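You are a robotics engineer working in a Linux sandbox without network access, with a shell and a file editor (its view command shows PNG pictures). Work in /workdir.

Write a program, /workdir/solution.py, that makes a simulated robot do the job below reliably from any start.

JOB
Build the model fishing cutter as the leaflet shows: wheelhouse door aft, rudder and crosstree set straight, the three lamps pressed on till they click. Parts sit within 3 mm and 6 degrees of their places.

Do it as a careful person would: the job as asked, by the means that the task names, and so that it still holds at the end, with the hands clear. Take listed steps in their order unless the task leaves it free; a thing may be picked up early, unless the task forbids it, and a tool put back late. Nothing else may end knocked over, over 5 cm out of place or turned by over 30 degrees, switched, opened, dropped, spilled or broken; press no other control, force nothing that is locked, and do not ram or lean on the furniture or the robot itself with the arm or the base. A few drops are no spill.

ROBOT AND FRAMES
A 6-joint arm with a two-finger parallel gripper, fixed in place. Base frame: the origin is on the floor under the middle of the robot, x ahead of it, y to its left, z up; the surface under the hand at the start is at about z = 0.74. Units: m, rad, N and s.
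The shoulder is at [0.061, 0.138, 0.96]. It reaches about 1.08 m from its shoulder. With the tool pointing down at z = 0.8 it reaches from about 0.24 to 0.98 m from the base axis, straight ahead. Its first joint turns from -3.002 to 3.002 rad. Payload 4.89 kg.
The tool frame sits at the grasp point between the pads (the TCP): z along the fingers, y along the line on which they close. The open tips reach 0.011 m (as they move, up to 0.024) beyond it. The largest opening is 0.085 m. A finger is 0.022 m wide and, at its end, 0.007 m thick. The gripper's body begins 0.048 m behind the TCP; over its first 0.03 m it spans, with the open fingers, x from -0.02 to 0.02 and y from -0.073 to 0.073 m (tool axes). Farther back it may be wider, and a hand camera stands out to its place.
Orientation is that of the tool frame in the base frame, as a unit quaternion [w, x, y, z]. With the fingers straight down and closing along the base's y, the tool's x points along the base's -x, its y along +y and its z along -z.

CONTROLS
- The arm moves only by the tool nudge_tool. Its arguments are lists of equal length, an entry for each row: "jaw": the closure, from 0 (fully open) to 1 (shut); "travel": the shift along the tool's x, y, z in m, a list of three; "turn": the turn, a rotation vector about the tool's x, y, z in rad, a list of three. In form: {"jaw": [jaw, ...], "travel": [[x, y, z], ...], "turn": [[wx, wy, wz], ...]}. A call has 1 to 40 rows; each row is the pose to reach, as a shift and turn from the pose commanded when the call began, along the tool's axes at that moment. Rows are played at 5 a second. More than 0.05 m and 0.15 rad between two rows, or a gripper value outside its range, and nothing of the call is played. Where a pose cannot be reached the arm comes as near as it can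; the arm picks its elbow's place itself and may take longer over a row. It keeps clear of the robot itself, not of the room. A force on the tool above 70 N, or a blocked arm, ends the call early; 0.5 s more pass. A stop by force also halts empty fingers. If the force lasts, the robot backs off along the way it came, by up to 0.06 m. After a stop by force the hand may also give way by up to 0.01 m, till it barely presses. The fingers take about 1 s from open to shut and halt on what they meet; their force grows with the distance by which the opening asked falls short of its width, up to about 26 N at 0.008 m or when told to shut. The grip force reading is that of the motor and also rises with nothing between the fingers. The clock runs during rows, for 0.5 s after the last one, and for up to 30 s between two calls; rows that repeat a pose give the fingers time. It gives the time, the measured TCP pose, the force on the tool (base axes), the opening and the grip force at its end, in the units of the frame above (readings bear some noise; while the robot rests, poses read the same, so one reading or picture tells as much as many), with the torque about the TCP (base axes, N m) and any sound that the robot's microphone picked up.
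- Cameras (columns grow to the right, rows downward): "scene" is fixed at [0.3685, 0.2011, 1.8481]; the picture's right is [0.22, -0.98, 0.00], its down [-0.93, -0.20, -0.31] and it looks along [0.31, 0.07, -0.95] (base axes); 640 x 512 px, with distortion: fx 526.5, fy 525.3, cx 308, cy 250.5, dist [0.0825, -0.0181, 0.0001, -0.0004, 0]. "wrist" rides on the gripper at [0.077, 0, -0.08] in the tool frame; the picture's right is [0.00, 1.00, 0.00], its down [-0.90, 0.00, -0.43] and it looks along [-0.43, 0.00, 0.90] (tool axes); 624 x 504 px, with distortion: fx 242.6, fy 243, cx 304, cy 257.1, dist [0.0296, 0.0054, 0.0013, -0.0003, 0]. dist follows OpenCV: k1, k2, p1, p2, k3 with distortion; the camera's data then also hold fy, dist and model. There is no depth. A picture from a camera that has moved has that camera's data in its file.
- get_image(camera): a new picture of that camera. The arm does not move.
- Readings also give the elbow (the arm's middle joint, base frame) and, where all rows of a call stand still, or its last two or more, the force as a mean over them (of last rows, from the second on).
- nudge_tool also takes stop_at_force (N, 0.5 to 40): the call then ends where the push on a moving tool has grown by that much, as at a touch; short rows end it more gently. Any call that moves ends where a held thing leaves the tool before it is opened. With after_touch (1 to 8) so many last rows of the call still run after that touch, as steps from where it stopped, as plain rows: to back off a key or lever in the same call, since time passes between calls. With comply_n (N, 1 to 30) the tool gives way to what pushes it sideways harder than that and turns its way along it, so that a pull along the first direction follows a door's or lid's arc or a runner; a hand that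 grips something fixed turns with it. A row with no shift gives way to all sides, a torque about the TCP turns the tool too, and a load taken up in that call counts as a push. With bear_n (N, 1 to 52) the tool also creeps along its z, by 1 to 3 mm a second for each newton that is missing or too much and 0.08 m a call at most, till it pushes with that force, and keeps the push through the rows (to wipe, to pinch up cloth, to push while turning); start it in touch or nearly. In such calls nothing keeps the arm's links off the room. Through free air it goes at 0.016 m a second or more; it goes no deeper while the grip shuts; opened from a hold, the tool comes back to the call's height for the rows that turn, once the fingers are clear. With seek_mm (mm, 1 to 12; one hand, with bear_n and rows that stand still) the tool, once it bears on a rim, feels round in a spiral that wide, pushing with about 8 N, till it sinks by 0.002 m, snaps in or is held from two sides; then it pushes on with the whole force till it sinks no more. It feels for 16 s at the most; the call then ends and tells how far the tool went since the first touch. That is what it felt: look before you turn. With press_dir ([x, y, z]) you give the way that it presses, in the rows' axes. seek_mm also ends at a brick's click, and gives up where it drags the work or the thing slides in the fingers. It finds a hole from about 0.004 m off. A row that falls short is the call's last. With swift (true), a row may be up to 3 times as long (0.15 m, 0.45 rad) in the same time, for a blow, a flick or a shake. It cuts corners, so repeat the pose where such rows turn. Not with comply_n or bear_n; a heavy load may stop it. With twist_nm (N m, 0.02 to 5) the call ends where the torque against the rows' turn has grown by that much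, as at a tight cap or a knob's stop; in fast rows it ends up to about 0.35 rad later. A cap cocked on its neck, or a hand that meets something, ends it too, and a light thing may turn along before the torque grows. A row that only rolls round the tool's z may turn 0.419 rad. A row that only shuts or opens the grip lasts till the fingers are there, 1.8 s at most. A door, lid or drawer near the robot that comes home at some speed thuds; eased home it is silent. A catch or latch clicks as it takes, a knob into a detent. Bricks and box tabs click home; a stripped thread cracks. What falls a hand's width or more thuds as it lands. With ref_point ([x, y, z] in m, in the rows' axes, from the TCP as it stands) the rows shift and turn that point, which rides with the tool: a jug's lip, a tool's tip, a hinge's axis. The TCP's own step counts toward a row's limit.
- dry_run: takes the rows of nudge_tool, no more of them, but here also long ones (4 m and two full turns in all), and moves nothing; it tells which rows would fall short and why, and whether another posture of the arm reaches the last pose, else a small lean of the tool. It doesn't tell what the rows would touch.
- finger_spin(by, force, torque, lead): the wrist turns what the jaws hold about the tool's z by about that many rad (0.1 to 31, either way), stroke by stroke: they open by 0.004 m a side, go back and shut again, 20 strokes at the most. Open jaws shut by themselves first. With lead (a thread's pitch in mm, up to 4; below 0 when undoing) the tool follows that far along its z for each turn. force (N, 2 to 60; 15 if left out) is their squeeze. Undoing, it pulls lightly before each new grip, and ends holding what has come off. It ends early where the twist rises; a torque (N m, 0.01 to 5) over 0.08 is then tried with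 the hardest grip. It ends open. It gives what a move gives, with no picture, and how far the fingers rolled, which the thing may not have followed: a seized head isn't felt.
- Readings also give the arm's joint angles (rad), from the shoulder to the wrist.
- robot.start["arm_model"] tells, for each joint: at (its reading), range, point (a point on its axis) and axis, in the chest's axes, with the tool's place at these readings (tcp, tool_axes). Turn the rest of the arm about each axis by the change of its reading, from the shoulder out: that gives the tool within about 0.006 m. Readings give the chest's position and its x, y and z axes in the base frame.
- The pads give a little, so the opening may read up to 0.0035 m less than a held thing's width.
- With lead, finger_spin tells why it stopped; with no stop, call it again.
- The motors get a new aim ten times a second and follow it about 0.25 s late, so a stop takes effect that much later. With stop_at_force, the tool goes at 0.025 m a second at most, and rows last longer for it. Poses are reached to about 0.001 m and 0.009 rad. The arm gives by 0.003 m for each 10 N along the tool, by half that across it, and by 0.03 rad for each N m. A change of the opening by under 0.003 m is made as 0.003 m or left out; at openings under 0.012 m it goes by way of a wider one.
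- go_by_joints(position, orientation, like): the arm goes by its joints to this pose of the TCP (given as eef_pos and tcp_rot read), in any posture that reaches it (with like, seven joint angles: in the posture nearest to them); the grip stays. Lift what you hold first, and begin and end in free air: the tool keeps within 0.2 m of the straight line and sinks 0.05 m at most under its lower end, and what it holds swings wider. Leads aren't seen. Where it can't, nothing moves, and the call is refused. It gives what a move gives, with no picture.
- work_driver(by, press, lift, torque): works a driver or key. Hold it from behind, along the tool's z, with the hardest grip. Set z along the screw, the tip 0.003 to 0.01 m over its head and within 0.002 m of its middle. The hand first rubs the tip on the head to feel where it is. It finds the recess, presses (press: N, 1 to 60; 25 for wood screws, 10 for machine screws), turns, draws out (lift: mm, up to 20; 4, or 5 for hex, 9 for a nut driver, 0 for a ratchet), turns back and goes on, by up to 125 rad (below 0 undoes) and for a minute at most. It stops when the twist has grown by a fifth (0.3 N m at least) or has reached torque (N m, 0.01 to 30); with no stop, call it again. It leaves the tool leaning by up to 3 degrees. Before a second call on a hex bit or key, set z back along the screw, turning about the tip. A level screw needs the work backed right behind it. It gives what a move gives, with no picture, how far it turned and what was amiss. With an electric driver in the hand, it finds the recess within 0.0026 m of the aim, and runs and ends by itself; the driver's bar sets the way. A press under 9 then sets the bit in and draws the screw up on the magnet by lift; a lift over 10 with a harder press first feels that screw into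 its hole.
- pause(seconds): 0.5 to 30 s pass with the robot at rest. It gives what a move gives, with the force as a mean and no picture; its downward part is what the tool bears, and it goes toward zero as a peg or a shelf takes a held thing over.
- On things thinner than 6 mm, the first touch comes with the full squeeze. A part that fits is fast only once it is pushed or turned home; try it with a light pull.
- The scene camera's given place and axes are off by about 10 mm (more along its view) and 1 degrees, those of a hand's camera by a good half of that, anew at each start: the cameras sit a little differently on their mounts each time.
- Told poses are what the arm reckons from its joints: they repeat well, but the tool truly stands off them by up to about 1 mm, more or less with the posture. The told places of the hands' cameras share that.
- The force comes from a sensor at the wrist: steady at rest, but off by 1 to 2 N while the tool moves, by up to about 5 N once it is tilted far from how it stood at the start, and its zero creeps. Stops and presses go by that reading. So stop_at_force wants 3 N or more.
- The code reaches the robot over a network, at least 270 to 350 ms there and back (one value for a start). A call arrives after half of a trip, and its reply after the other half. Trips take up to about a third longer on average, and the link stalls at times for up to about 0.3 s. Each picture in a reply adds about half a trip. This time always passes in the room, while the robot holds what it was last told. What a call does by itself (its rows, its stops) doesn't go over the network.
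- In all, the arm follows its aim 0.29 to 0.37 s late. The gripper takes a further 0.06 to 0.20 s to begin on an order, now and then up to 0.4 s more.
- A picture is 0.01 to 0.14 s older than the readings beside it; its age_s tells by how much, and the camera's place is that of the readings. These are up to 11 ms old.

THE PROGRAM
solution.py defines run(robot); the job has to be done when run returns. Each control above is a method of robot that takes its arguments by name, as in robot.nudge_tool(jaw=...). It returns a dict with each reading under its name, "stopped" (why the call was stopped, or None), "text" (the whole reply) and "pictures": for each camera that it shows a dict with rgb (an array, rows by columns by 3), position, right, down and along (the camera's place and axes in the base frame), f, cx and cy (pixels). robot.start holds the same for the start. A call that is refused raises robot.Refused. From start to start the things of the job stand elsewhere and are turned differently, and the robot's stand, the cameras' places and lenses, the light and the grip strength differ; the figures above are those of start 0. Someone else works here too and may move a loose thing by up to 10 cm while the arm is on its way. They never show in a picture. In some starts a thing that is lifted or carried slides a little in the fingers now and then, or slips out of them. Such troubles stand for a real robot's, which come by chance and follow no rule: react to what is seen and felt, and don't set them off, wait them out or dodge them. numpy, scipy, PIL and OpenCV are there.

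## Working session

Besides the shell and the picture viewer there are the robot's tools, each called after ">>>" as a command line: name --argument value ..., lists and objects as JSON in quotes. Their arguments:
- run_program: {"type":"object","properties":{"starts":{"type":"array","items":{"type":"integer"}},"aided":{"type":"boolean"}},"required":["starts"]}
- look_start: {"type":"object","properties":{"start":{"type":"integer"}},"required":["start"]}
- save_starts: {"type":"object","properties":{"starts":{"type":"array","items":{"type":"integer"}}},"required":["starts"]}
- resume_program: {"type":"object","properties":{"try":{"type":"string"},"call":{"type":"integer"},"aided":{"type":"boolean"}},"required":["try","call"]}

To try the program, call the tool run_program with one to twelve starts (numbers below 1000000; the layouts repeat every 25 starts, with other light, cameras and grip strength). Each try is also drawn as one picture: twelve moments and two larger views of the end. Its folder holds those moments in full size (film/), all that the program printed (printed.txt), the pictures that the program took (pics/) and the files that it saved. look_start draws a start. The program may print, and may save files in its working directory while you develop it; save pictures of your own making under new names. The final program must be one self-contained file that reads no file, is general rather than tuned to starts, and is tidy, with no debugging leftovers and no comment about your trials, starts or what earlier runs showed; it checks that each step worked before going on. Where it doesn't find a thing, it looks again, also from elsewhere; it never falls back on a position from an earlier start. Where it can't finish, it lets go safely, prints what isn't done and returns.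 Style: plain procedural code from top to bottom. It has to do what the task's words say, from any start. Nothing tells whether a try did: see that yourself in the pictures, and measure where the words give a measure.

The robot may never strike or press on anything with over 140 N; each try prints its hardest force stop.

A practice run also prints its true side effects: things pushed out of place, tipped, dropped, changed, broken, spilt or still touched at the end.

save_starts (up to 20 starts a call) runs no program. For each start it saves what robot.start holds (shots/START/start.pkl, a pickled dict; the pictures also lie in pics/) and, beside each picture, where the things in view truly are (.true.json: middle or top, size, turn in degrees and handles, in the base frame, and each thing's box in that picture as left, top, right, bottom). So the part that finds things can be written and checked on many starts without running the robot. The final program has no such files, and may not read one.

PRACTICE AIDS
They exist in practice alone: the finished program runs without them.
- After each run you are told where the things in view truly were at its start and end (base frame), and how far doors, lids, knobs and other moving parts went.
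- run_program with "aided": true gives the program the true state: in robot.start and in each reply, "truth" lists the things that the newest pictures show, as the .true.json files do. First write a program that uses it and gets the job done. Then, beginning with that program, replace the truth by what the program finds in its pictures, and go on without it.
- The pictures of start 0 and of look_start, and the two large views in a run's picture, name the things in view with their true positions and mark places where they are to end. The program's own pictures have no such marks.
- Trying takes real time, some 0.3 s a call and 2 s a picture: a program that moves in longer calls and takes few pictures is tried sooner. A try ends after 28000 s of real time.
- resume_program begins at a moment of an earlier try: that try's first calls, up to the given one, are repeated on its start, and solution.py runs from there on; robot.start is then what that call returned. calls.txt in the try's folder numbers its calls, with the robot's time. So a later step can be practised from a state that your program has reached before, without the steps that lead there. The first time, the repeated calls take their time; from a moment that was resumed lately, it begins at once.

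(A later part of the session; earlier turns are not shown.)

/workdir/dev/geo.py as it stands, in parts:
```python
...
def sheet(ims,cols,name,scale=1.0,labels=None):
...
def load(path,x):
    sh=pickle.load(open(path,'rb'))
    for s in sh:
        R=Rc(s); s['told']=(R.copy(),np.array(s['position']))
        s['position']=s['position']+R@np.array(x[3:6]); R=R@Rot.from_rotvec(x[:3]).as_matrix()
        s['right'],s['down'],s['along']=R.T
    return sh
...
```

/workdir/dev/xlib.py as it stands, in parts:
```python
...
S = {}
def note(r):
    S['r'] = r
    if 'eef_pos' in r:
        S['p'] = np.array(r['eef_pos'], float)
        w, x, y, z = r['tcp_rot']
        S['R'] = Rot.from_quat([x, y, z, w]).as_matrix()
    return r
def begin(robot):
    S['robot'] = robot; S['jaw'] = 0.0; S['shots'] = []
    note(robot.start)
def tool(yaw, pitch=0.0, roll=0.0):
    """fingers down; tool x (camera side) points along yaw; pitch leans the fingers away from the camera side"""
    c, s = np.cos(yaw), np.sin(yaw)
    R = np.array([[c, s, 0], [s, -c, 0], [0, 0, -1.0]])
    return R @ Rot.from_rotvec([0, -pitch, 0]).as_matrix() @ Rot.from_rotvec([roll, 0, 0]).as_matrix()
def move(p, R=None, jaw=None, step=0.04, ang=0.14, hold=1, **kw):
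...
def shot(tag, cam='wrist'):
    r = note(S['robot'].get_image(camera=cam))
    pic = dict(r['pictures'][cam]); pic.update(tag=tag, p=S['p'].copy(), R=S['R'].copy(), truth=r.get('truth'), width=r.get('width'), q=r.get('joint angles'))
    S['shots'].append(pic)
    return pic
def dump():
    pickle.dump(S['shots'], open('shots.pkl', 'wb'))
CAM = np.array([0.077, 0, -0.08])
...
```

View /workdir/v/a.png

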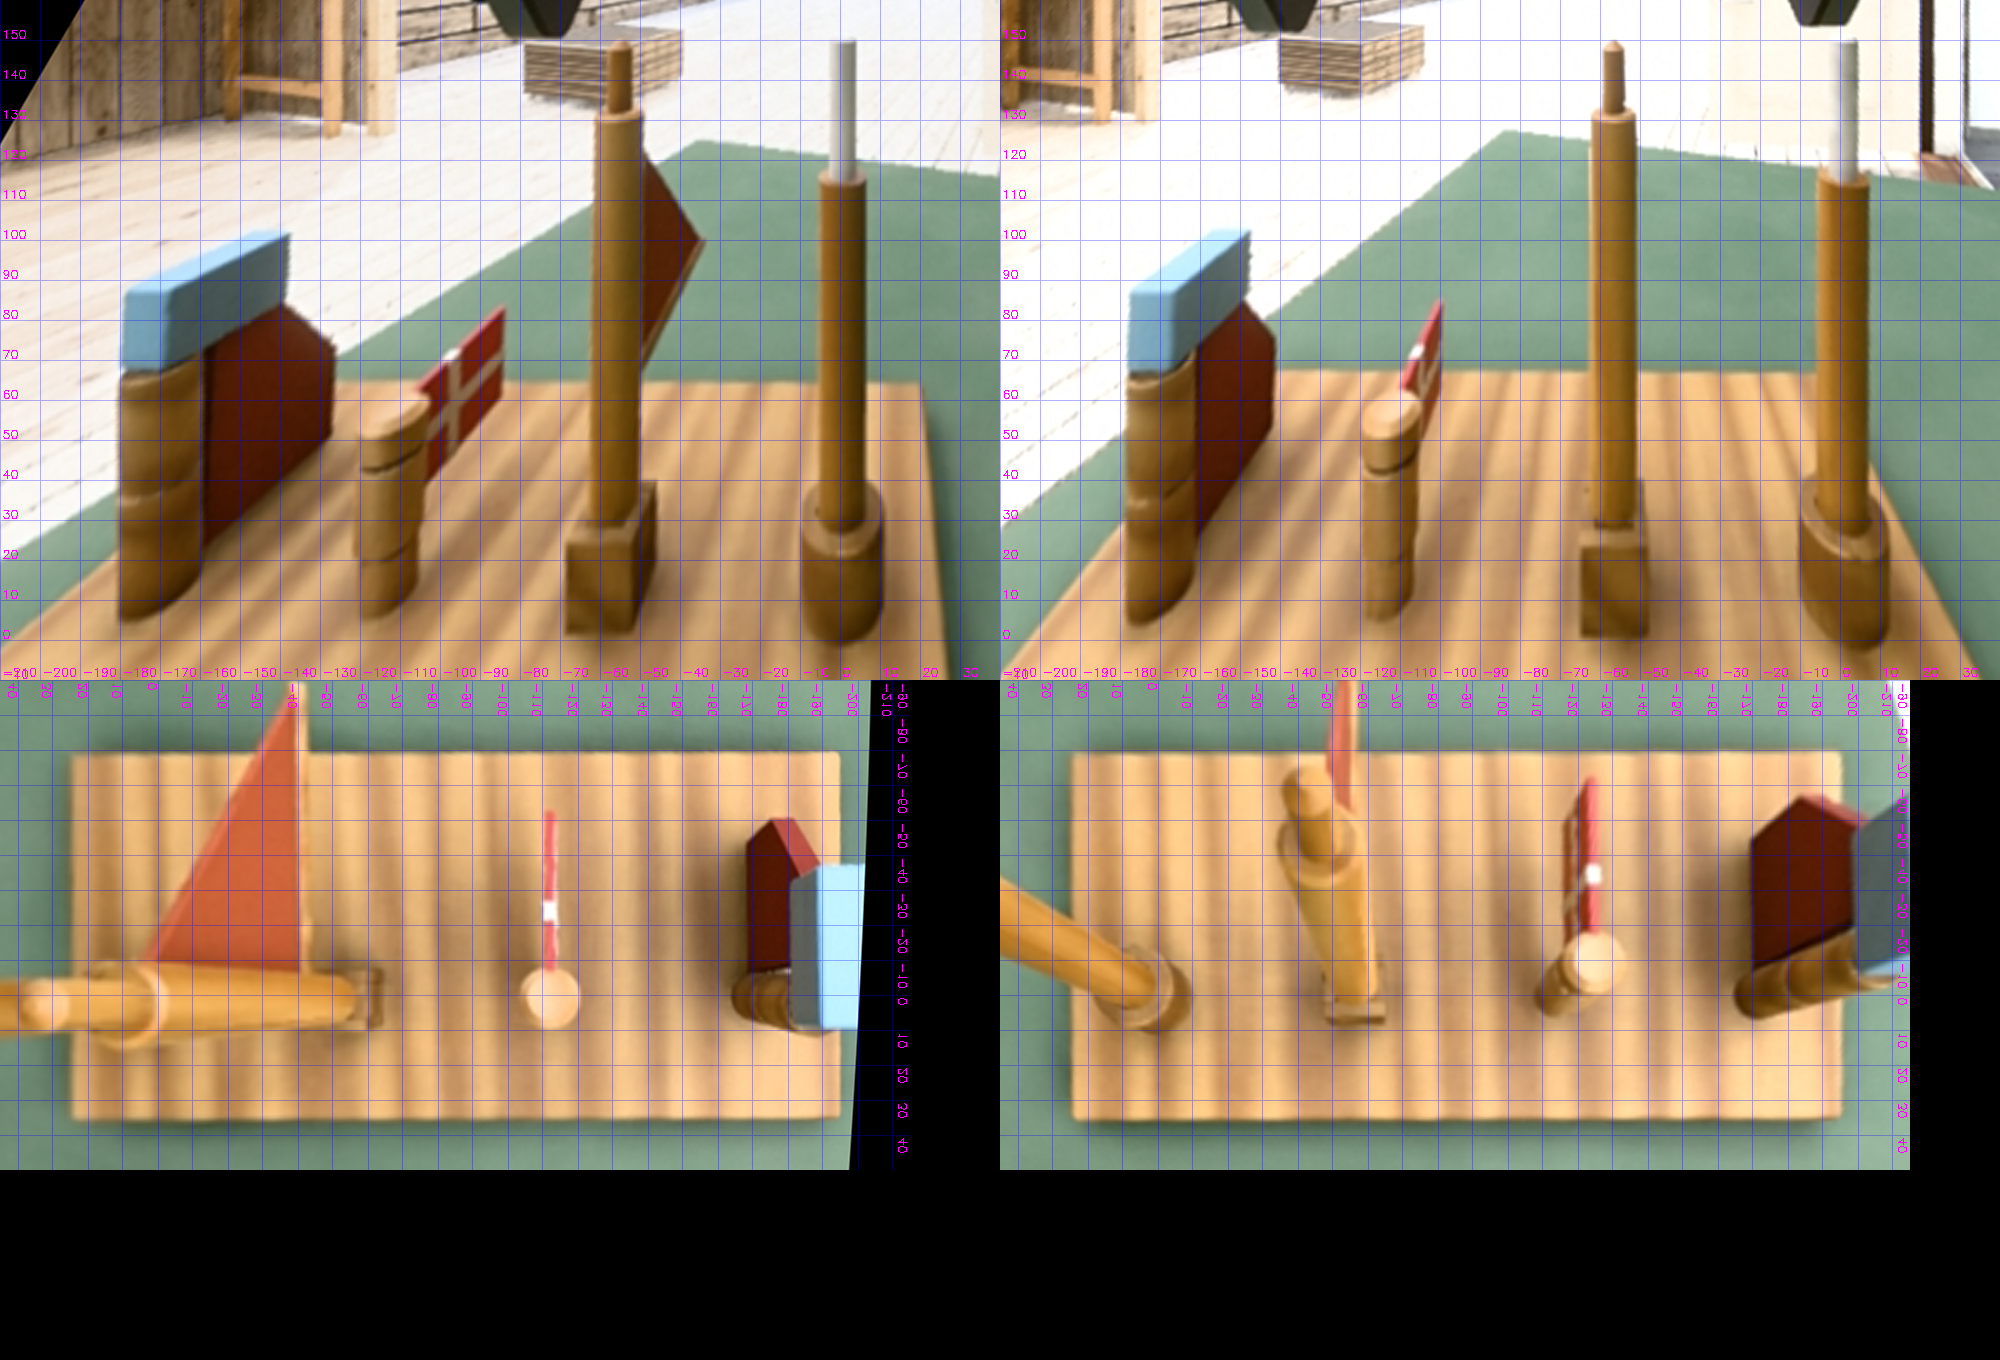

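View /workdir/v/b.png

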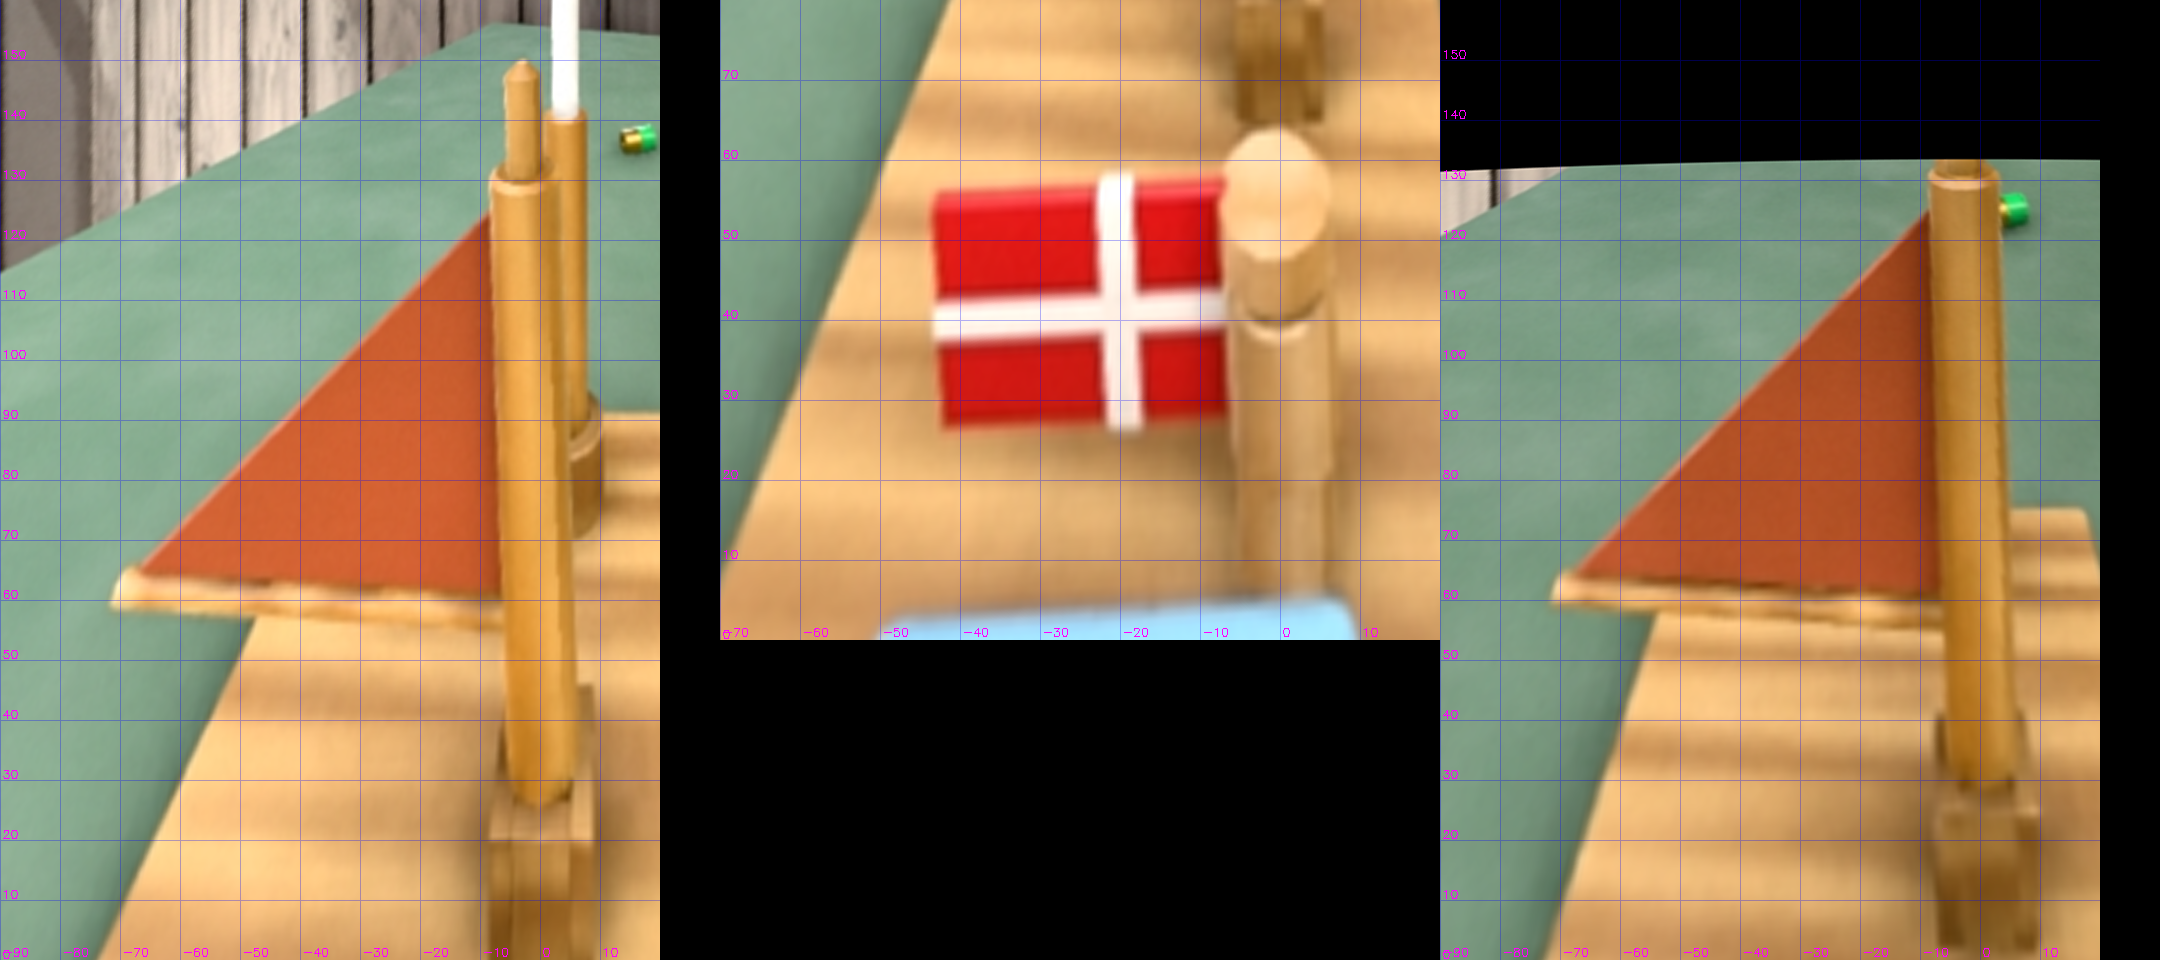

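```bash
cd /workdir/dev; python3 -c "
from geo import *
ims=[pickle.load(open(f'../shots/{s}/start.pkl','rb'))['pictures']['wrist']['rgb'] for s in range(12)]
sheet(ims,4,'a.png',0.78,list(range(12)))
"
```

```text
(no output)
```

View /workdir/v/a.png

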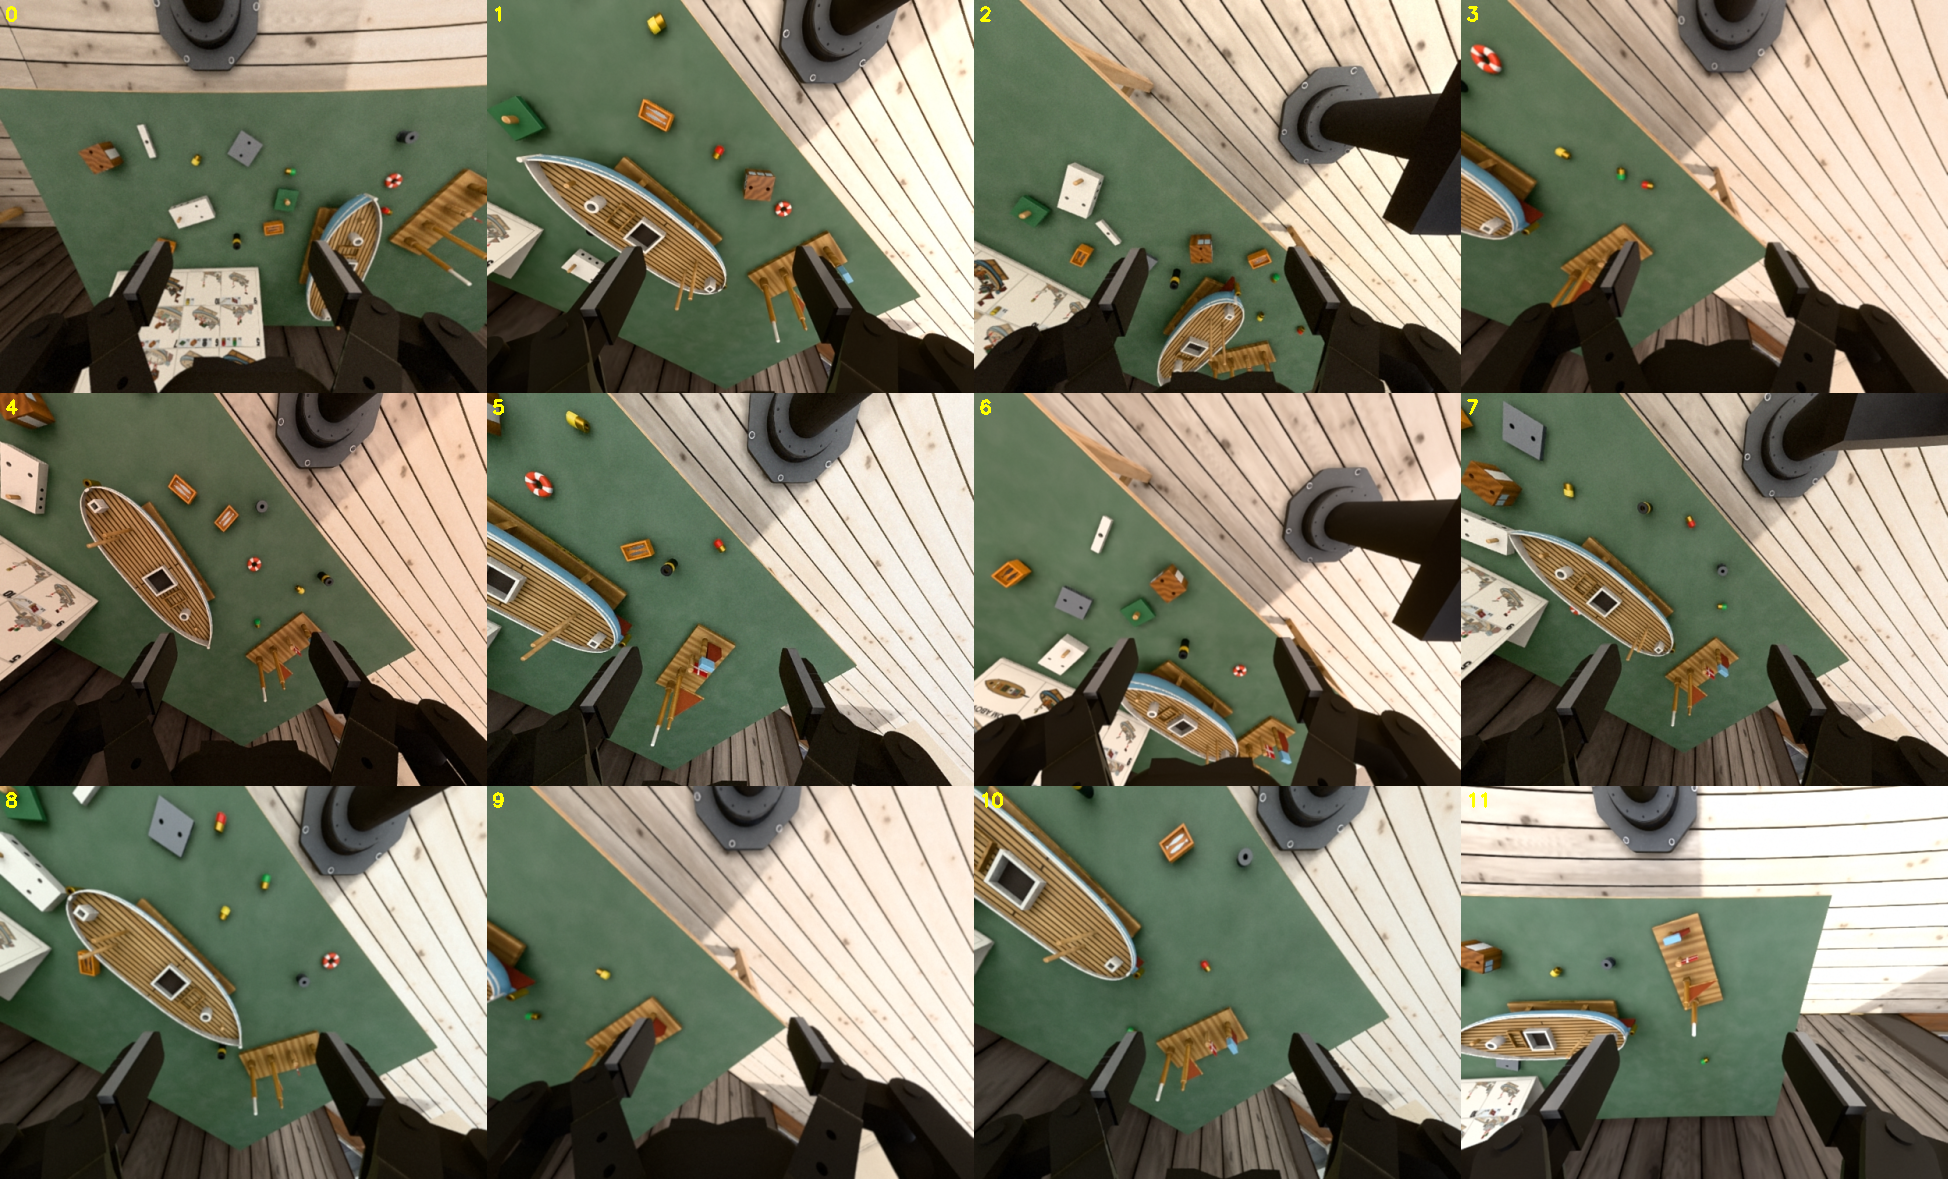

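```bash
cd /workdir && cat > dev/x3.py <<'EOF'
def nud(tr,n=2,jaw=None,**kw):
    if jaw is not None: S['jaw']=jaw
    return note(S['robot'].nudge_tool(jaw=[S['jaw']]*n,travel=[list(tr)]*n,turn=[[0,0,0]]*n,**kw))
def show(tag,r):
    print(tag,r['time'],np.array(r['eef_pos'])*1000,r['tcp_rot'],r['ft_force'],r['width'],r['gripper_force'],r['stopped'])
def run(robot):
    begin(robot)
    R=tool(np.pi)
    r=move([0.75,0.40,1.0],R); r=move([0.72,0.40,0.86],R); show('arr',r)
    for i in range(2): show('pause',note(robot.pause(seconds=1)))
    print(S['r']['text'])
    for i in range(3): show('zero',nud([0,0,0]))
    for d in (0.0003,0.0003,0.0003,-0.0003,-0.0003,0.001,-0.001): show('x %g'%d,nud([d,0,0]))
    for d in (0.0003,0.0003,-0.0003,-0.0003): show('y1 %g'%d,nud([0,d,0],n=1))
    for d in (0.03,-0.03,0.03,-0.03): show('big %g'%d,nud([d,0,0],n=1)); show('  zero',nud([0,0,0],n=1))
    for j in (0,0.15,0.3,0.45,0.6,0.75,0.85,0.92,1.0):
        show('jaw %g'%j,nud([0,0,0],n=1,jaw=j)); s=shot('jaw'); s['width']=S['r']['width']; print('   cam-eef',1000*(s['position']-S['R']@CAM-S['p']))
    for j,step in ((1.0,0.001),(0.5,0.002),(0.0,0.0005)):
        nud([0,0,0],n=1,jaw=j)
        move([0.72,0.40,0.772 if j>0.1 else 0.757],R); show('above',S['r'])
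        n=int(0.02/step)
        r=note(robot.nudge_tool(jaw=[j]*n,travel=[[0,0,step*(i+1)] for i in range(n)],turn=[[0,0,0]]*n,stop_at_force=3))
        show('touch',r); print(r['text'])
        show('pause',note(robot.pause(seconds=0.6)))
        for k in range(3): show('down',nud([0,0,0.0007]))
        for k in range(3): show('up',nud([0,0,-0.001]))
        move([0.72,0.40,0.80],R)
    for yaw,pitch in ((np.pi/2,0),(np.pi/2,1.2)):
        move([0.6,0.0,1.2],tool(yaw,pitch)); s=shot('self','scene'); s['width']=S['r']['width']
    move([0.5,-0.2,1.35],tool(np.pi*1.0,0)@Rot.from_rotvec([1.4,0,0]).as_matrix()); shot('self','scene')
    move([0.5,-0.2,1.35],tool(np.pi*1.0,1.4)); shot('self','scene')
    print(robot.dry_run(jaw=[0],travel=[[0,0,0.7]],turn=[[0,0,0]]))
    dump()
EOF
cat dev/xlib.py dev/x3.py > solution.py
```

```text
(no output)
```

>>> run_program --starts '[11]' --aided true

```text
start 11: the program crashed; ended at 38 s after 28 calls; force stops 0; side effects: none; picture: runs/005_start11/film.png
truly, at the start (base frame, m): cutter hull middle [0.713, -0.132, 0.821], turned -90.0 degrees; engine casing middle [0.713, -0.476, 0.76], turned 34.0 degrees; wheelhouse middle [0.54, -0.253, 0.76], turned -28.0 degrees; wheelhouse roof middle [0.859, -0.339, 0.744], turned 68.0 degrees; funnel middle [0.48, -0.404, 0.764], turned -137.0 degrees; fish hatch middle [0.582, -0.351, 0.755], turned -123.0 degrees; lifebuoy middle [0.824, -0.074, 0.745], turned 170.0 degrees; fish box middle [0.568, -0.461, 0.751], turned 114.0 degrees; fish box middle [0.891, -0.129, 0.751], turned 158.0 degrees; capstan middle [0.558, 0.012, 0.752], turned -140.0 degrees; main mast middle [0.657, 0.21, 0.822], turned -73.0 degrees; crosstree middle [0.547, -0.592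, 0.744], turned 161.0 degrees; mizzen mast middle [0.592, 0.226, 0.82], turned -73.0 degrees; danish flag middle [0.543, 0.195, 0.782], turned -73.0 degrees; rudder middle [0.488, 0.18, 0.792], turned -73.0 degrees; red side lamp middle [0.461, -0.293, 0.747], turned 27.0 degrees
truly, at the end (base frame, m): cutter hull middle [0.713, -0.132, 0.821], turned -90.0 degrees; engine casing middle [0.713, -0.476, 0.76], turned 34.0 degrees; wheelhouse middle [0.54, -0.253, 0.76], turned -28.0 degrees; wheelhouse roof middle [0.859, -0.339, 0.744], turned 68.0 degrees; funnel middle [0.48, -0.404, 0.764], turned -137.0 degrees; fish hatch middle [0.582, -0.351, 0.755], turned -123.0 degrees; lifebuoy middle [0.824, -0.074, 0.745], turned 170.0 degrees; fish box middle [0.568, -0.461, 0.751], turned 114.0 degrees; fish box middle [0.891, -0.129, 0.751], turned 158.0 degrees; capstan middle [0.558, 0.012, 0.752], turned -140.0 degrees; main mast middle [0.657, 0.21, 0.822], turned -73.0 degrees; crosstree middle [0.547, -0.592, 0.744], turned 161.0 degrees; mizzen mast middle [0.592, 0.226, 0.82], turned -73.0 degrees; danish flag middle [0.543, 0.195, 0.782], turned -73.0 degrees; rudder middle [0.488, 0.18, 0.792], turned -73.0 degrees; red side lamp middle [0.461, -0.293, 0.747], turned 27.0 degrees
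.0] [0.1, -0.3, -0.2] 0.0852 0.1 None
zero 12.7 [720.  400.1 860.2] [0.0, -0.001, 1.0, 0.0] [-0.1, -0.3, -0.1] 0.0852 0.0 None
x 0.0003 14.1 [720.  400.1 860.2] [0.0, -0.001, 1.0, 0.0] [-0.1, -0.3, -0.5] 0.0852 0.0 None
x 0.0003 15.4 [720.  400.1 860.2] [0.0, -0.001, 1.0, 0.0] [0.0, -0.4, -0.4] 0.0852 0.0 None
x 0.0003 16.8 [720.  400.  860.2] [0.0, -0.001, 1.0, 0.0] [0.0, -0.4, -0.4] 0.0852 0.1 None
x -0.0003 18.1 [720.  400.1 860.2] [0.0, -0.001, 1.0, 0.0] [-0.1, -0.4, -0.3] 0.0852 0.0 None
x -0.0003 19.6 [720.  400.1 860.2] [0.0, -0.001, 1.0, 0.0] [-0.2, -0.2, -0.4] 0.0852 0.1 None
x 0.001 20.9 [719.1 400.  860.1] [0.0, -0.001, 1.0, 0.0] [0.5, 0.2, 0.0] 0.0852 0.0 None
x -0.001 22.2 [719.9 399.9 860. ] [0.0, 0.0, 1.0, 0.0] [-0.1, 0.1, 0.0] 0.0852 0.0 None
y1 0.0003 23.4 [719.9 400.  860. ] [0.0, -0.001, 1.0, 0.0] [0.0, 0.4, 0.0] 0.0852 0.1 None
y1 0.0003 24.6 [719.9 400.  860. ] [0.0, -0.001, 1.0, 0.0] [0.1, 0.4, -0.1] 0.0852 0.1 None
y1 -0.0003 25.7 [719.9 400.  860. ] [0.0, -0.001, 1.0, 0.0] [-0.1, -0.1, 0.2] 0.0852 0.0 None
y1 -0.0003 26.9 [719.9 400.  860. ] [0.0, -0.001, 1.0, 0.0] [0.1, 0.0, 0.0] 0.0852 0.0 None
big 0.03 28.1 [690.  399.9 859.5] [0.001, 0.0, 1.0, 0.0] [0.3, -0.4, 0.8] 0.0852 0.2 None
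  zero 29.2 [690.3 399.9 859.5] [0.0, 0.0, 1.0, 0.0] [0.3, -0.8, 0.7] 0.0852 0.2 None
big -0.03 30.4 [720.4 400.3 859.4] [-0.002, -0.001, 1.0, -0.001] [-0.2, -0.2, -0.7] 0.0852 0.1 None
  zero 31.6 [720.3 400.1 859.9] [0.0, 0.0, 1.0, 0.0] [-0.3, -0.3, -0.6] 0.0852 0.1 None
big 0.03 33.1 [690.2 400.  860.3] [0.0, -0.001, 1.0, 0.0] [1.0, -0.4, -0.1] 0.0852 0.1 None
  zero 34.2 [690.1 399.9 860. ] [0.0, 0.0, 1.0, 0.0] [0.9, -0.3, -0.1] 0.0852 0.1 None
big -0.03 35.4 [720.2 400.2 859.8] [-0.002, -0.001, 1.0, 0.0] [-0.2, 0.0, -0.2] 0.0852 0.1 None
  zero 36.6 [720.1 400.3 859.9] [0.0, -0.001, 1.0, 0.0] [-0.2, -0.1, -0.2] 0.0852 0.1 None
jaw 0 37.7 [720.  400.3 859.9] [0.0, -0.001, 1.0, 0.0] [-0.4, -0.1, -0.3] 0.0852 0.0 None
Traceback (most recent call last):
  File "solution.py", line 93, in run
    show('jaw %g'%j,nud([0,0,0],n=1,jaw=j)); s=shot('jaw'); s['width']=S['r']['width']; print('   cam-eef',1000*(s['position']-S['R']@CAM-S['p']))
                                                                       ~~~~~~^^^^^^^^^
KeyError: 'width'
```

```bash
cd /workdir && sed -i "s/    S\['r'\] = r$/    if 'eef_pos' in r: S['r'] = r/" dev/xlib.py && python3 - <<'EOF'
s=open('dev/x3.py').read()
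a=s.index("    for i in range(2): show('pause'"); b=s.index("    for j in (0,0.15")
s=s[:a]+'''    for d in (0.0003,0.0003,0.0003,-0.0003,-0.0003,-0.0003,0.0005,-0.0005):
        show('via %g'%d,note(robot.nudge_tool(jaw=[0]*3,travel=[[d,0,-0.003],[d,0,0],[d,0,0]],turn=[[0,0,0]]*3)))
    for d in (0.0003,0.0003,0.0003,0.0003,0.0005,0.0005,0.0007,0.0007): show('x %g'%d,nud([d,0,0]))
    for k in range(6): show('z %g'%d,nud([0,0.0002,0.003]))
    for k in range(4): show('rz',note(robot.nudge_tool(jaw=[0]*2,travel=[[0,0,0]]*2,turn=[[0,0,0.004]]*2)))
'''+s[b:]
open('dev/x3.py','w').write(s)
EOF
cat dev/xlib.py dev/x3.py > solution.py
```

```text
(no output)
```

>>> run_program --starts '[11]' --aided true

```text
start 11: the program ran to its end; ended at 125 s after 88 calls; force stops 0; side effects: none; picture: runs/006_start11/film.png
truly, at the start (base frame, m): cutter hull middle [0.713, -0.132, 0.821], turned -90.0 degrees; engine casing middle [0.713, -0.476, 0.76], turned 34.0 degrees; wheelhouse middle [0.54, -0.253, 0.76], turned -28.0 degrees; wheelhouse roof middle [0.859, -0.339, 0.744], turned 68.0 degrees; funnel middle [0.48, -0.404, 0.764], turned -137.0 degrees; fish hatch middle [0.582, -0.351, 0.755], turned -123.0 degrees; lifebuoy middle [0.824, -0.074, 0.745], turned 170.0 degrees; fish box middle [0.568, -0.461, 0.751], turned 114.0 degrees; fish box middle [0.891, -0.129, 0.751], turned 158.0 degrees; capstan middle [0.558, 0.012, 0.752], turned -140.0 degrees; main mast middle [0.657, 0.21, 0.822], turned -73.0 degrees; crosstree middle [0.547, -0.592, 0.744], turned 161.0 degrees; mizzen mast middle [0.592, 0.226, 0.82], turned -73.0 degrees; danish flag middle [0.543, 0.195, 0.782], turned -73.0 degrees; rudder middle [0.488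, 0.18, 0.792], turned -73.0 degrees; red side lamp middle [0.461, -0.293, 0.747], turned 27.0 degrees
truly, at the end (base frame, m): cutter hull middle [0.713, -0.132, 0.821], turned -90.0 degrees; engine casing middle [0.713, -0.476, 0.76], turned 34.0 degrees; wheelhouse middle [0.54, -0.253, 0.76], turned -28.0 degrees; wheelhouse roof middle [0.859, -0.339, 0.744], turned 68.0 degrees; funnel middle [0.48, -0.404, 0.764], turned -137.0 degrees; fish hatch middle [0.582, -0.351, 0.755], turned -123.0 degrees; lifebuoy middle [0.824, -0.074, 0.745], turned 170.0 degrees; fish box middle [0.568, -0.461, 0.751], turned 114.0 degrees; fish box middle [0.891, -0.129, 0.751], turned 158.0 degrees; capstan middle [0.558, 0.012, 0.752], turned -140.0 degrees; main mast middle [0.657, 0.21, 0.822], turned -73.0 degrees; crosstree middle [0.547, -0.592, 0.744], turned 161.0 degrees; mizzen mast middle [0.592, 0.226, 0.82], turned -73.0 degrees; danish flag middle [0.543, 0.195, 0.782], turned -73.0 degrees; rudder middle [0.488, 0.18, 0.792], turned -73.0 degrees; red side lamp middle [0.461, -0.293, 0.747], turned 27.0 degrees
0.0 rad; another posture of the arm reaches the last pose)", 'would fall short': "row 1 (row 1: the arm would meet the robot's body; short by 0.7 m and 0.0 rad; another posture of the arm reaches the last pose)", 'truth': [{'name': 'cutter hull', 'centre': [0.713, -0.132, 0.821], 'size': [0.399, 0.126, 0.162], 'yaw': -90.0, 'tilt': 0, 'foot_top_z': [0.74, 0.902]}, {'name': 'engine casing', 'centre': [0.713, -0.476, 0.76], 'size': [0.1, 0.056, 0.04], 'yaw': 34.0, 'tilt': 0, 'foot_top_z': [0.74, 0.78]}, {'name': 'wheelhouse', 'centre': [0.54, -0.253, 0.76], 'size': [0.048, 0.05, 0.04], 'yaw': -28.0, 'tilt': 0, 'foot_top_z': [0.74, 0.78]}, {'name': 'wheelhouse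 roof', 'centre': [0.859, -0.339, 0.744], 'size': [0.056, 0.058, 0.009], 'yaw': 68.0, 'tilt': 0, 'foot_top_z': [0.74, 0.749]}, {'name': 'funnel', 'centre': [0.48, -0.404, 0.764], 'size': [0.02, 0.02, 0.048], 'yaw': -137.0, 'tilt': 0, 'foot_top_z': [0.74, 0.788]}, {'name': 'fish hatch', 'centre': [0.582, -0.351, 0.755], 'size': [0.05, 0.056, 0.031], 'yaw': -123.0, 'tilt': 0, 'foot_top_z': [0.74, 0.771]}, {'name': 'lifebuoy', 'centre': [0.824, -0.074, 0.745], 'size': [0.033, 0.031, 0.01], 'yaw': 170.0, 'tilt': 0, 'foot_top_z': [0.74, 0.75]}, {'name': 'fish box', 'centre': [0.568, -0.461, 0.751], 'size': [0.028, 0.048, 0.023], 'yaw': 114.0, 'tilt': 0, 'foot_top_z': [0.74, 0.763]}, {'name': 'fish box', 'centre': [0.891, -0.129, 0.751], 'size': [0.028, 0.048, 0.023], 'yaw': 158.0, 'tilt': 0, 'foot_top_z': [0.74, 0.763]}, {'name': 'capstan', 'centre': [0.558, 0.012, 0.752], 'size': [0.024, 0.024, 0.025], 'yaw': -140.0, 'tilt': 0, 'foot_top_z': [0.74, 0.765]}, {'name': 'main mast', 'centre': [0.657, 0.21, 0.822], 'size': [0.012, 0.012, 0.14], 'yaw': -73.0, 'tilt': 0, 'foot_top_z': [0.752, 0.892]}, {'name': 'crosstree', 'centre': [0.547, -0.592, 0.744], 'size': [0.014, 0.068, 0.009], 'yaw': 161.0, 'tilt': 0, 'foot_top_z': [0.74, 0.749]}, {'name': 'mizzen mast', 'centre': [0.592, 0.226, 0.82], 'size': [0.076, 0.012, 0.138], 'yaw': -73.0, 'tilt': 2, 'foot_top_z': [0.75, 0.89]}, {'name': 'danish flag', 'centre': [0.543, 0.195, 0.782], 'size': [0.05, 0.014, 0.031], 'yaw': -73.0, 'tilt': 3, 'foot_top_z': [0.765, 0.799]}, {'name': 'rudder', 'centre': [0.488, 0.18, 0.792], 'size': [0.051, 0.012, 0.074], 'yaw': -73.0, 'tilt': 3, 'foot_top_z': [0.754, 0.831]}, {'name': 'red side lamp', 'centre': [0.461, -0.293, 0.747], 'size': [0.015, 0.015, 0.024], 'yaw': 27.0, 'tilt': 90, 'foot_top_z':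 [0.74, 0.755]}], 'pictures': {}}
```

```bash
cd /workdir; cat $(ls -d runs/*start11 | tail -1)/printed.txt | grep -v -E "^(chest|elbow|joint)"
```

```text
arr 5.0 [720.  400.1 860.2] [0.0, -0.001, 1.0, 0.0] [0.1, -0.3, -0.3] 0.0852 0.1 None
via 0.0003 6.6 [719.9 400.1 860.1] [0.0, -0.001, 1.0, 0.0] [0.0, -0.1, 0.3] 0.0852 0.2 None
via 0.0003 8.2 [719.9 400.  860. ] [0.0, -0.001, 1.0, 0.0] [0.1, -1.1, -0.2] 0.0852 0.0 None
via 0.0003 9.8 [719.9 400.  859.9] [0.0, -0.001, 1.0, 0.0] [0.3, -0.7, 0.0] 0.0852 0.0 None
via -0.0003 11.4 [719.8 400.  859.8] [0.0, -0.001, 1.0, 0.0] [0.4, -0.2, 0.0] 0.0852 0.0 None
via -0.0003 13.0 [719.9 400.  860. ] [0.0, -0.001, 1.0, 0.0] [0.0, -1.0, -0.5] 0.0852 0.0 None
via -0.0003 14.5 [720.6 400.3 859.9] [0.0, -0.001, 1.0, 0.0] [0.6, -0.8, 0.4] 0.0852 0.0 None
via 0.0005 16.1 [720.3 400.3 860. ] [0.0, -0.001, 1.0, 0.0] [0.6, -0.2, 0.5] 0.0852 0.0 None
via -0.0005 17.7 [720.2 400.3 859.9] [0.0, -0.001, 1.0, 0.0] [0.4, -0.6, -0.2] 0.0852 0.1 None
x 0.0003 19.1 [720.2 400.3 859.9] [0.0, -0.001, 1.0, 0.0] [0.2, -0.3, -0.4] 0.0852 0.1 None
x 0.0003 20.4 [720.2 400.3 859.9] [0.0, -0.001, 1.0, 0.0] [0.4, -0.3, -0.3] 0.0852 0.1 None
x 0.0003 21.9 [720.2 400.3 859.9] [0.0, -0.001, 1.0, 0.0] [0.5, -0.6, -0.4] 0.0852 0.1 None
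x 0.0003 23.2 [719.3 400.  860. ] [0.0, -0.001, 1.0, 0.0] [0.2, 0.0, 0.0] 0.0852 0.1 None
x 0.0005 24.6 [719.3 400.  859.9] [0.0, -0.001, 1.0, 0.0] [0.5, 0.0, -0.1] 0.0852 0.1 None
x 0.0005 26.0 [718.1 399.9 860. ] [0.0, -0.001, 1.0, 0.0] [0.4, -0.4, 0.1] 0.0852 0.1 None
x 0.0007 27.3 [718.2 399.9 859.9] [0.0, -0.001, 1.0, 0.0] [0.5, -0.4, -0.1] 0.0852 0.1 None
x 0.0007 28.7 [717.4 399.7 860. ] [0.0, -0.001, 1.0, 0.0] [0.5, -0.4, 0.4] 0.0852 0.0 None
z 0.0007 30.1 [717.2 400.5 856.9] [0.0, -0.001, 1.0, 0.0] [0.7, -1.1, 0.5] 0.0852 0.2 None
z 0.0007 31.5 [717.2 400.5 853.9] [0.0, -0.001, 1.0, 0.0] [-0.1, -0.7, 0.6] 0.0852 0.2 None
z 0.0007 32.9 [717.  400.6 850.9] [-0.001, -0.001, 1.0, 0.0] [-0.1, 0.4, -0.1] 0.0852 0.1 None
z 0.0007 34.3 [716.8 401.5 848. ] [0.0, -0.001, 1.0, 0.0] [0.6, -1.3, 0.0] 0.0852 0.1 None
z 0.0007 35.7 [717.1 401.4 844.9] [0.0, -0.001, 1.0, 0.0] [-0.4, -1.0, 0.6] 0.0852 0.0 None
z 0.0007 37.0 [717.1 401.5 841.8] [0.0, -0.001, 1.0, 0.0] [0.4, -0.8, -0.2] 0.0852 0.1 None
rz 38.4 [717.1 401.5 841.9] [0.0, 0.004, 1.0, 0.0] [0.2, -0.7, 0.2] 0.0852 0.0 None
rz 39.7 [717.1 401.5 841.9] [0.0, 0.003, 1.0, 0.0] [0.3, -0.8, 0.1] 0.0852 0.0 None
rz 41.2 [717.1 401.5 841.9] [0.0, 0.003, 1.0, 0.0] [0.3, -0.7, 0.0] 0.0852 0.0 None
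rz 42.5 [717.1 401.5 841.9] [0.0, 0.008, 1.0, 0.0] [-0.3, -0.6, 0.4] 0.0852 0.0 None
jaw 0 43.7 [717.  401.5 841.9] [0.0, 0.008, 1.0, 0.0] [-0.4, -0.7, 0.0] 0.0852 0.0 None
   cam-eef [ 1.2901 -0.3319  0.1   ]
jaw 0.15 45.8 [717.  401.5 841.9] [0.0, 0.008, 1.0, 0.0] [-0.5, -0.8, 0.0] 0.0724 0.0 None
   cam-eef [ 1.2901 -0.3319  0.1   ]
jaw 0.3 47.7 [717.  401.5 841.9] [0.0, 0.008, 1.0, 0.0] [-0.4, -0.5, 0.2] 0.0592 0.1 None
   cam-eef [ 1.2901 -0.3319  0.1   ]
jaw 0.45 49.6 [717.  401.5 841.9] [0.0, 0.008, 1.0, 0.0] [-0.3, -0.8, 0.2] 0.0473 0.1 None
   cam-eef [ 1.2901 -0.3319  0.1   ]
jaw 0.6 51.8 [717.1 401.5 841.9] [0.0, 0.008, 1.0, 0.0] [-0.4, -0.8, 0.0] 0.0343 0.1 None
   cam-eef [ 1.1901 -0.3319  0.1   ]
jaw 0.75 53.8 [717.1 401.5 841.9] [0.0, 0.008, 1.0, 0.0] [-0.1, -0.8, 0.1] 0.0213 0.0 None
   cam-eef [ 1.1901 -0.3319  0.1   ]
jaw 0.85 55.7 [717.1 401.5 841.9] [0.0, 0.008, 1.0, 0.0] [-0.3, -0.8, 0.3] 0.0133 0.1 None
   cam-eef [ 1.1901 -0.3319  0.1   ]
jaw 0.92 57.7 [717.  401.5 841.9] [0.0, 0.008, 1.0, 0.0] [-0.4, -0.6, 0.2] 0.0065 0.0 None
   cam-eef [ 1.2901 -0.3319  0.1   ]
jaw 1 59.6 [717.  401.5 841.9] [0.0, 0.008, 1.0, 0.0] [-0.4, -0.7, 0.2] 0.0 34.4 None
   cam-eef [ 1.2901 -0.3319  0.1   ]
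above 62.8 [719.8 399.7 772.4] [0.003, 0.0, 1.0, 0.0] [0.5, -0.2, 0.6] 0.0 34.5 None
touch 66.0 [719.8 399.8 762.9] [0.003, 0.001, 1.0, 0.0] [1.0, -0.7, 1.2] 0.0 34.7 stopped in row 12: the force on the tool changed by as much as was asked; the commanded pose now lies on the row's line, as far along as the tool got
time: 66.0
eef_pos: [0.7198, 0.3998, 0.7629]
tcp_rot: [0.003, 0.001, 1.0, 0.0]
ft_force: [1.0, -0.7, 1.2]
torque: [0.11, 0.14, -0.02]
width: 0.0
gripper_force: 34.7
stopped in row 12: the force on the tool changed by as much as was asked; the commanded pose now lies on the row's line, as far along as the tool got
pause 67.4 [719.8 399.8 762.9] [0.003, 0.001, 1.0, 0.0] [0.9, -1.1, 0.9] 0.0 34.8 None
down 68.8 [719.8 399.8 762.9] [0.003, 0.001, 1.0, 0.0] [0.7, -0.8, 3.3] 0.0 35.1 None
down 70.1 [719.8 399.8 762.9] [0.003, 0.001, 1.0, 0.0] [0.9, -0.9, 3.4] 0.0 34.8 None
down 71.5 [719.8 399.8 762.8] [0.002, 0.001, 1.0, 0.0] [0.4, -0.9, 5.7] 0.0 34.7 None
up 72.9 [719.8 399.8 762.9] [0.003, 0.001, 1.0, 0.0] [0.8, -1.0, 3.8] 0.0 34.2 None
up 74.3 [719.8 399.8 762.9] [0.003, 0.001, 1.0, 0.0] [1.1, -0.7, 1.2] 0.0 34.2 None
up 75.7 [719.9 399.6 764.2] [0.003, 0.001, 1.0, 0.0] [0.3, -0.5, 0.6] 0.0 34.8 None
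above 80.5 [719.9 400.9 771.7] [-0.002, 0.001, 1.0, -0.001] [0.2, -0.4, 0.4] 0.0423 0.0 None
touch 82.8 [720.2 400.8 761.3] [-0.002, 0.001, 1.0, -0.001] [0.6, -0.6, 1.3] 0.0423 0.0 stopped in row 7: the force on the tool changed by as much as was asked; the commanded pose now lies on the row's line, as far along as the tool got
time: 82.8
eef_pos: [0.7202, 0.4008, 0.7613]
tcp_rot: [-0.002, 0.001, 1.0, -0.001]
ft_force: [0.6, -0.6, 1.3]
torque: [0.09, 0.07, -0.01]
width: 0.0423
gripper_force: 0.0
stopped in row 7: the force on the tool changed by as much as was asked; the commanded pose now lies on the row's line, as far along as the tool got
pause 84.2 [720.2 400.8 761.3] [-0.002, 0.001, 1.0, -0.001] [0.6, -0.6, 1.0] 0.0423 0.0 None
down 85.5 [720.2 400.8 761.3] [-0.001, 0.001, 1.0, 0.0] [0.3, -0.7, 3.3] 0.0423 0.3 None
down 86.9 [720.2 400.8 761.3] [-0.001, 0.001, 1.0, 0.0] [0.4, -0.5, 3.5] 0.0423 0.1 None
down 88.3 [720.2 400.8 761.3] [-0.001, 0.001, 1.0, 0.0] [-0.2, -1.0, 5.5] 0.0423 0.0 None
up 89.7 [720.2 400.8 761.3] [-0.001, 0.001, 1.0, 0.0] [0.2, -0.7, 3.5] 0.0423 0.0 None
up 91.0 [720.2 400.8 761.3] [-0.002, 0.001, 1.0, -0.001] [0.7, -0.3, 1.3] 0.0423 0.4 None
up 92.4 [720.3 400.7 762.4] [-0.002, 0.001, 1.0, -0.001] [0.2, -0.5, 0.8] 0.0423 0.0 None
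above 97.2 [719.6 400.1 756.6] [-0.003, 0.001, 1.0, 0.003] [0.0, -0.8, 0.4] 0.0852 0.1 None
touch 101.8 [720.1 400.4 750. ] [-0.002, 0.001, 1.0, 0.001] [0.3, -0.7, 0.1] 0.0852 0.0 stopped in row 19: the force on the tool changed by as much as was asked; the commanded pose now lies on the row's line, as far along as the tool got
time: 101.8
eef_pos: [0.7201, 0.4004, 0.75]
tcp_rot: [-0.002, 0.001, 1.0, 0.001]
ft_force: [0.3, -0.7, 0.1]
torque: [0.06, -0.01, 0.0]
width: 0.0852
gripper_force: 0.0
stopped in row 19: the force on the tool changed by as much as was asked; the commanded pose now lies on the row's line, as far along as the tool got
pause 103.3 [720.2 400.4 750.1] [-0.002, 0.001, 1.0, 0.002] [0.1, -0.7, 0.0] 0.0852 0.0 None
down 104.7 [720.2 400.5 749.9] [-0.002, 0.001, 1.0, 0.0] [0.2, 0.0, 1.9] 0.0852 0.3 None
down 106.0 [720.2 400.5 749.8] [-0.002, 0.001, 1.0, 0.0] [0.3, 0.1, 2.1] 0.0852 0.1 None
down 107.4 [720.1 400.5 749.8] [-0.001, 0.001, 1.0, 0.0] [-0.4, -0.2, 4.3] 0.0852 1.4 None
up 108.8 [720.1 400.5 749.8] [-0.002, 0.001, 1.0, 0.0] [0.2, -0.2, 2.7] 0.0852 0.8 None
up 110.1 [720.1 400.4 750. ] [-0.002, 0.001, 1.0, 0.001] [0.4, -0.6, 0.5] 0.0852 0.2 None
up 111.5 [720.  400.4 750.9] [-0.002, 0.001, 1.0, 0.002] [0.9, -0.6, 0.0] 0.0852 0.1 None
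{'stopped': None, 'text': "would fall short: row 1 (row 1: the arm would meet the robot's body; short by 0.7 m and 0.0 rad; another posture of the arm reaches the last pose)", 'would fall short': "row 1 (row 1: the arm would meet the robot's body; short by 0.7 m and 0.0 rad; another posture of the arm reaches the last pose)", 'truth': [{'name': 'cutter hull', 'centre': [0.713, -0.132, 0.821], 'size': [0.399, 0.126, 0.162], 'yaw': -90.0, 'tilt': 0, 'foot_top_z': [0.74, 0.902]}, {'name': 'engine casing', 'centre': [0.713, -0.476, 0.76], 'size': [0.1, 0.056, 0.04], 'yaw': 34.0, 'tilt': 0, 'foot_top_z': [0.74, 0.78]}, {'name': 'wheelhouse', 'centre': [0.54, -0.253, 0.76], 'size': [0.048, 0.05, 0.04], 'yaw': -28.0, 'tilt': 0, 'foot_top_z': [0.74, 0.78]}, {'name': 'wheelhouse roof', 'centre': [0.859, -0.339, 0.744], 'size': [0.056, 0.058, 0.009], 'yaw': 68.0, 'tilt': 0, 'foot_top_z': [0.74, 0.749]}, {'name': 'funnel', 'centre': [0.48, -0.404, 0.764], 'size': [0.02, 0.02, 0.048], 'yaw': -137.0, 'tilt': 0, 'foot_top_z': [0.74, 0.788]}, {'name': 'fish hatch', 'centre': [0.582, -0.351, 0.755], 'size': [0.05, 0.056, 0.031], 'yaw': -123.0, 'tilt': 0, 'foot_top_z': [0.74, 0.771]}, {'name': 'lifebuoy', 'centre': [0.824, -0.074, 0.745], 'size': [0.033, 0.031, 0.01], 'yaw': 170.0, 'tilt': 0, 'foot_top_z': [0.74, 0.75]}, {'name': 'fish box', 'centre': [0.568, -0.461, 0.751], 'size': [0.028, 0.048, 0.023], 'yaw': 114.0, 'tilt': 0, 'foot_top_z': [0.74, 0.763]}, {'name': 'fish box', 'centre': [0.891, -0.129, 0.751], 'size': [0.028, 0.048, 0.023], 'yaw': 158.0, 'tilt': 0, 'foot_top_z': [0.74, 0.763]}, {'name': 'capstan', 'centre': [0.558, 0.012, 0.752], 'size': [0.024, 0.024, 0.025], 'yaw': -140.0, 'tilt': 0, 'foot_top_z': [0.74, 0.765]}, {'name': 'main mast', 'centre': [0.657, 0.21, 0.822],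 'size': [0.012, 0.012, 0.14], 'yaw': -73.0, 'tilt': 0, 'foot_top_z': [0.752, 0.892]}, {'name': 'crosstree', 'centre': [0.547, -0.592, 0.744], 'size': [0.014, 0.068, 0.009], 'yaw': 161.0, 'tilt': 0, 'foot_top_z': [0.74, 0.749]}, {'name': 'mizzen mast', 'centre': [0.592, 0.226, 0.82], 'size': [0.076, 0.012, 0.138], 'yaw': -73.0, 'tilt': 2, 'foot_top_z': [0.75, 0.89]}, {'name': 'danish flag', 'centre': [0.543, 0.195, 0.782], 'size': [0.05, 0.014, 0.031], 'yaw': -73.0, 'tilt': 3, 'foot_top_z': [0.765, 0.799]}, {'name': 'rudder', 'centre': [0.488, 0.18, 0.792], 'size': [0.051, 0.012, 0.074], 'yaw': -73.0, 'tilt': 3, 'foot_top_z': [0.754, 0.831]}, {'name': 'red side lamp', 'centre': [0.461, -0.293, 0.747], 'size': [0.015, 0.015, 0.024], 'yaw': 27.0, 'tilt': 90, 'foot_top_z': [0.74, 0.755]}], 'pictures': {}}
```

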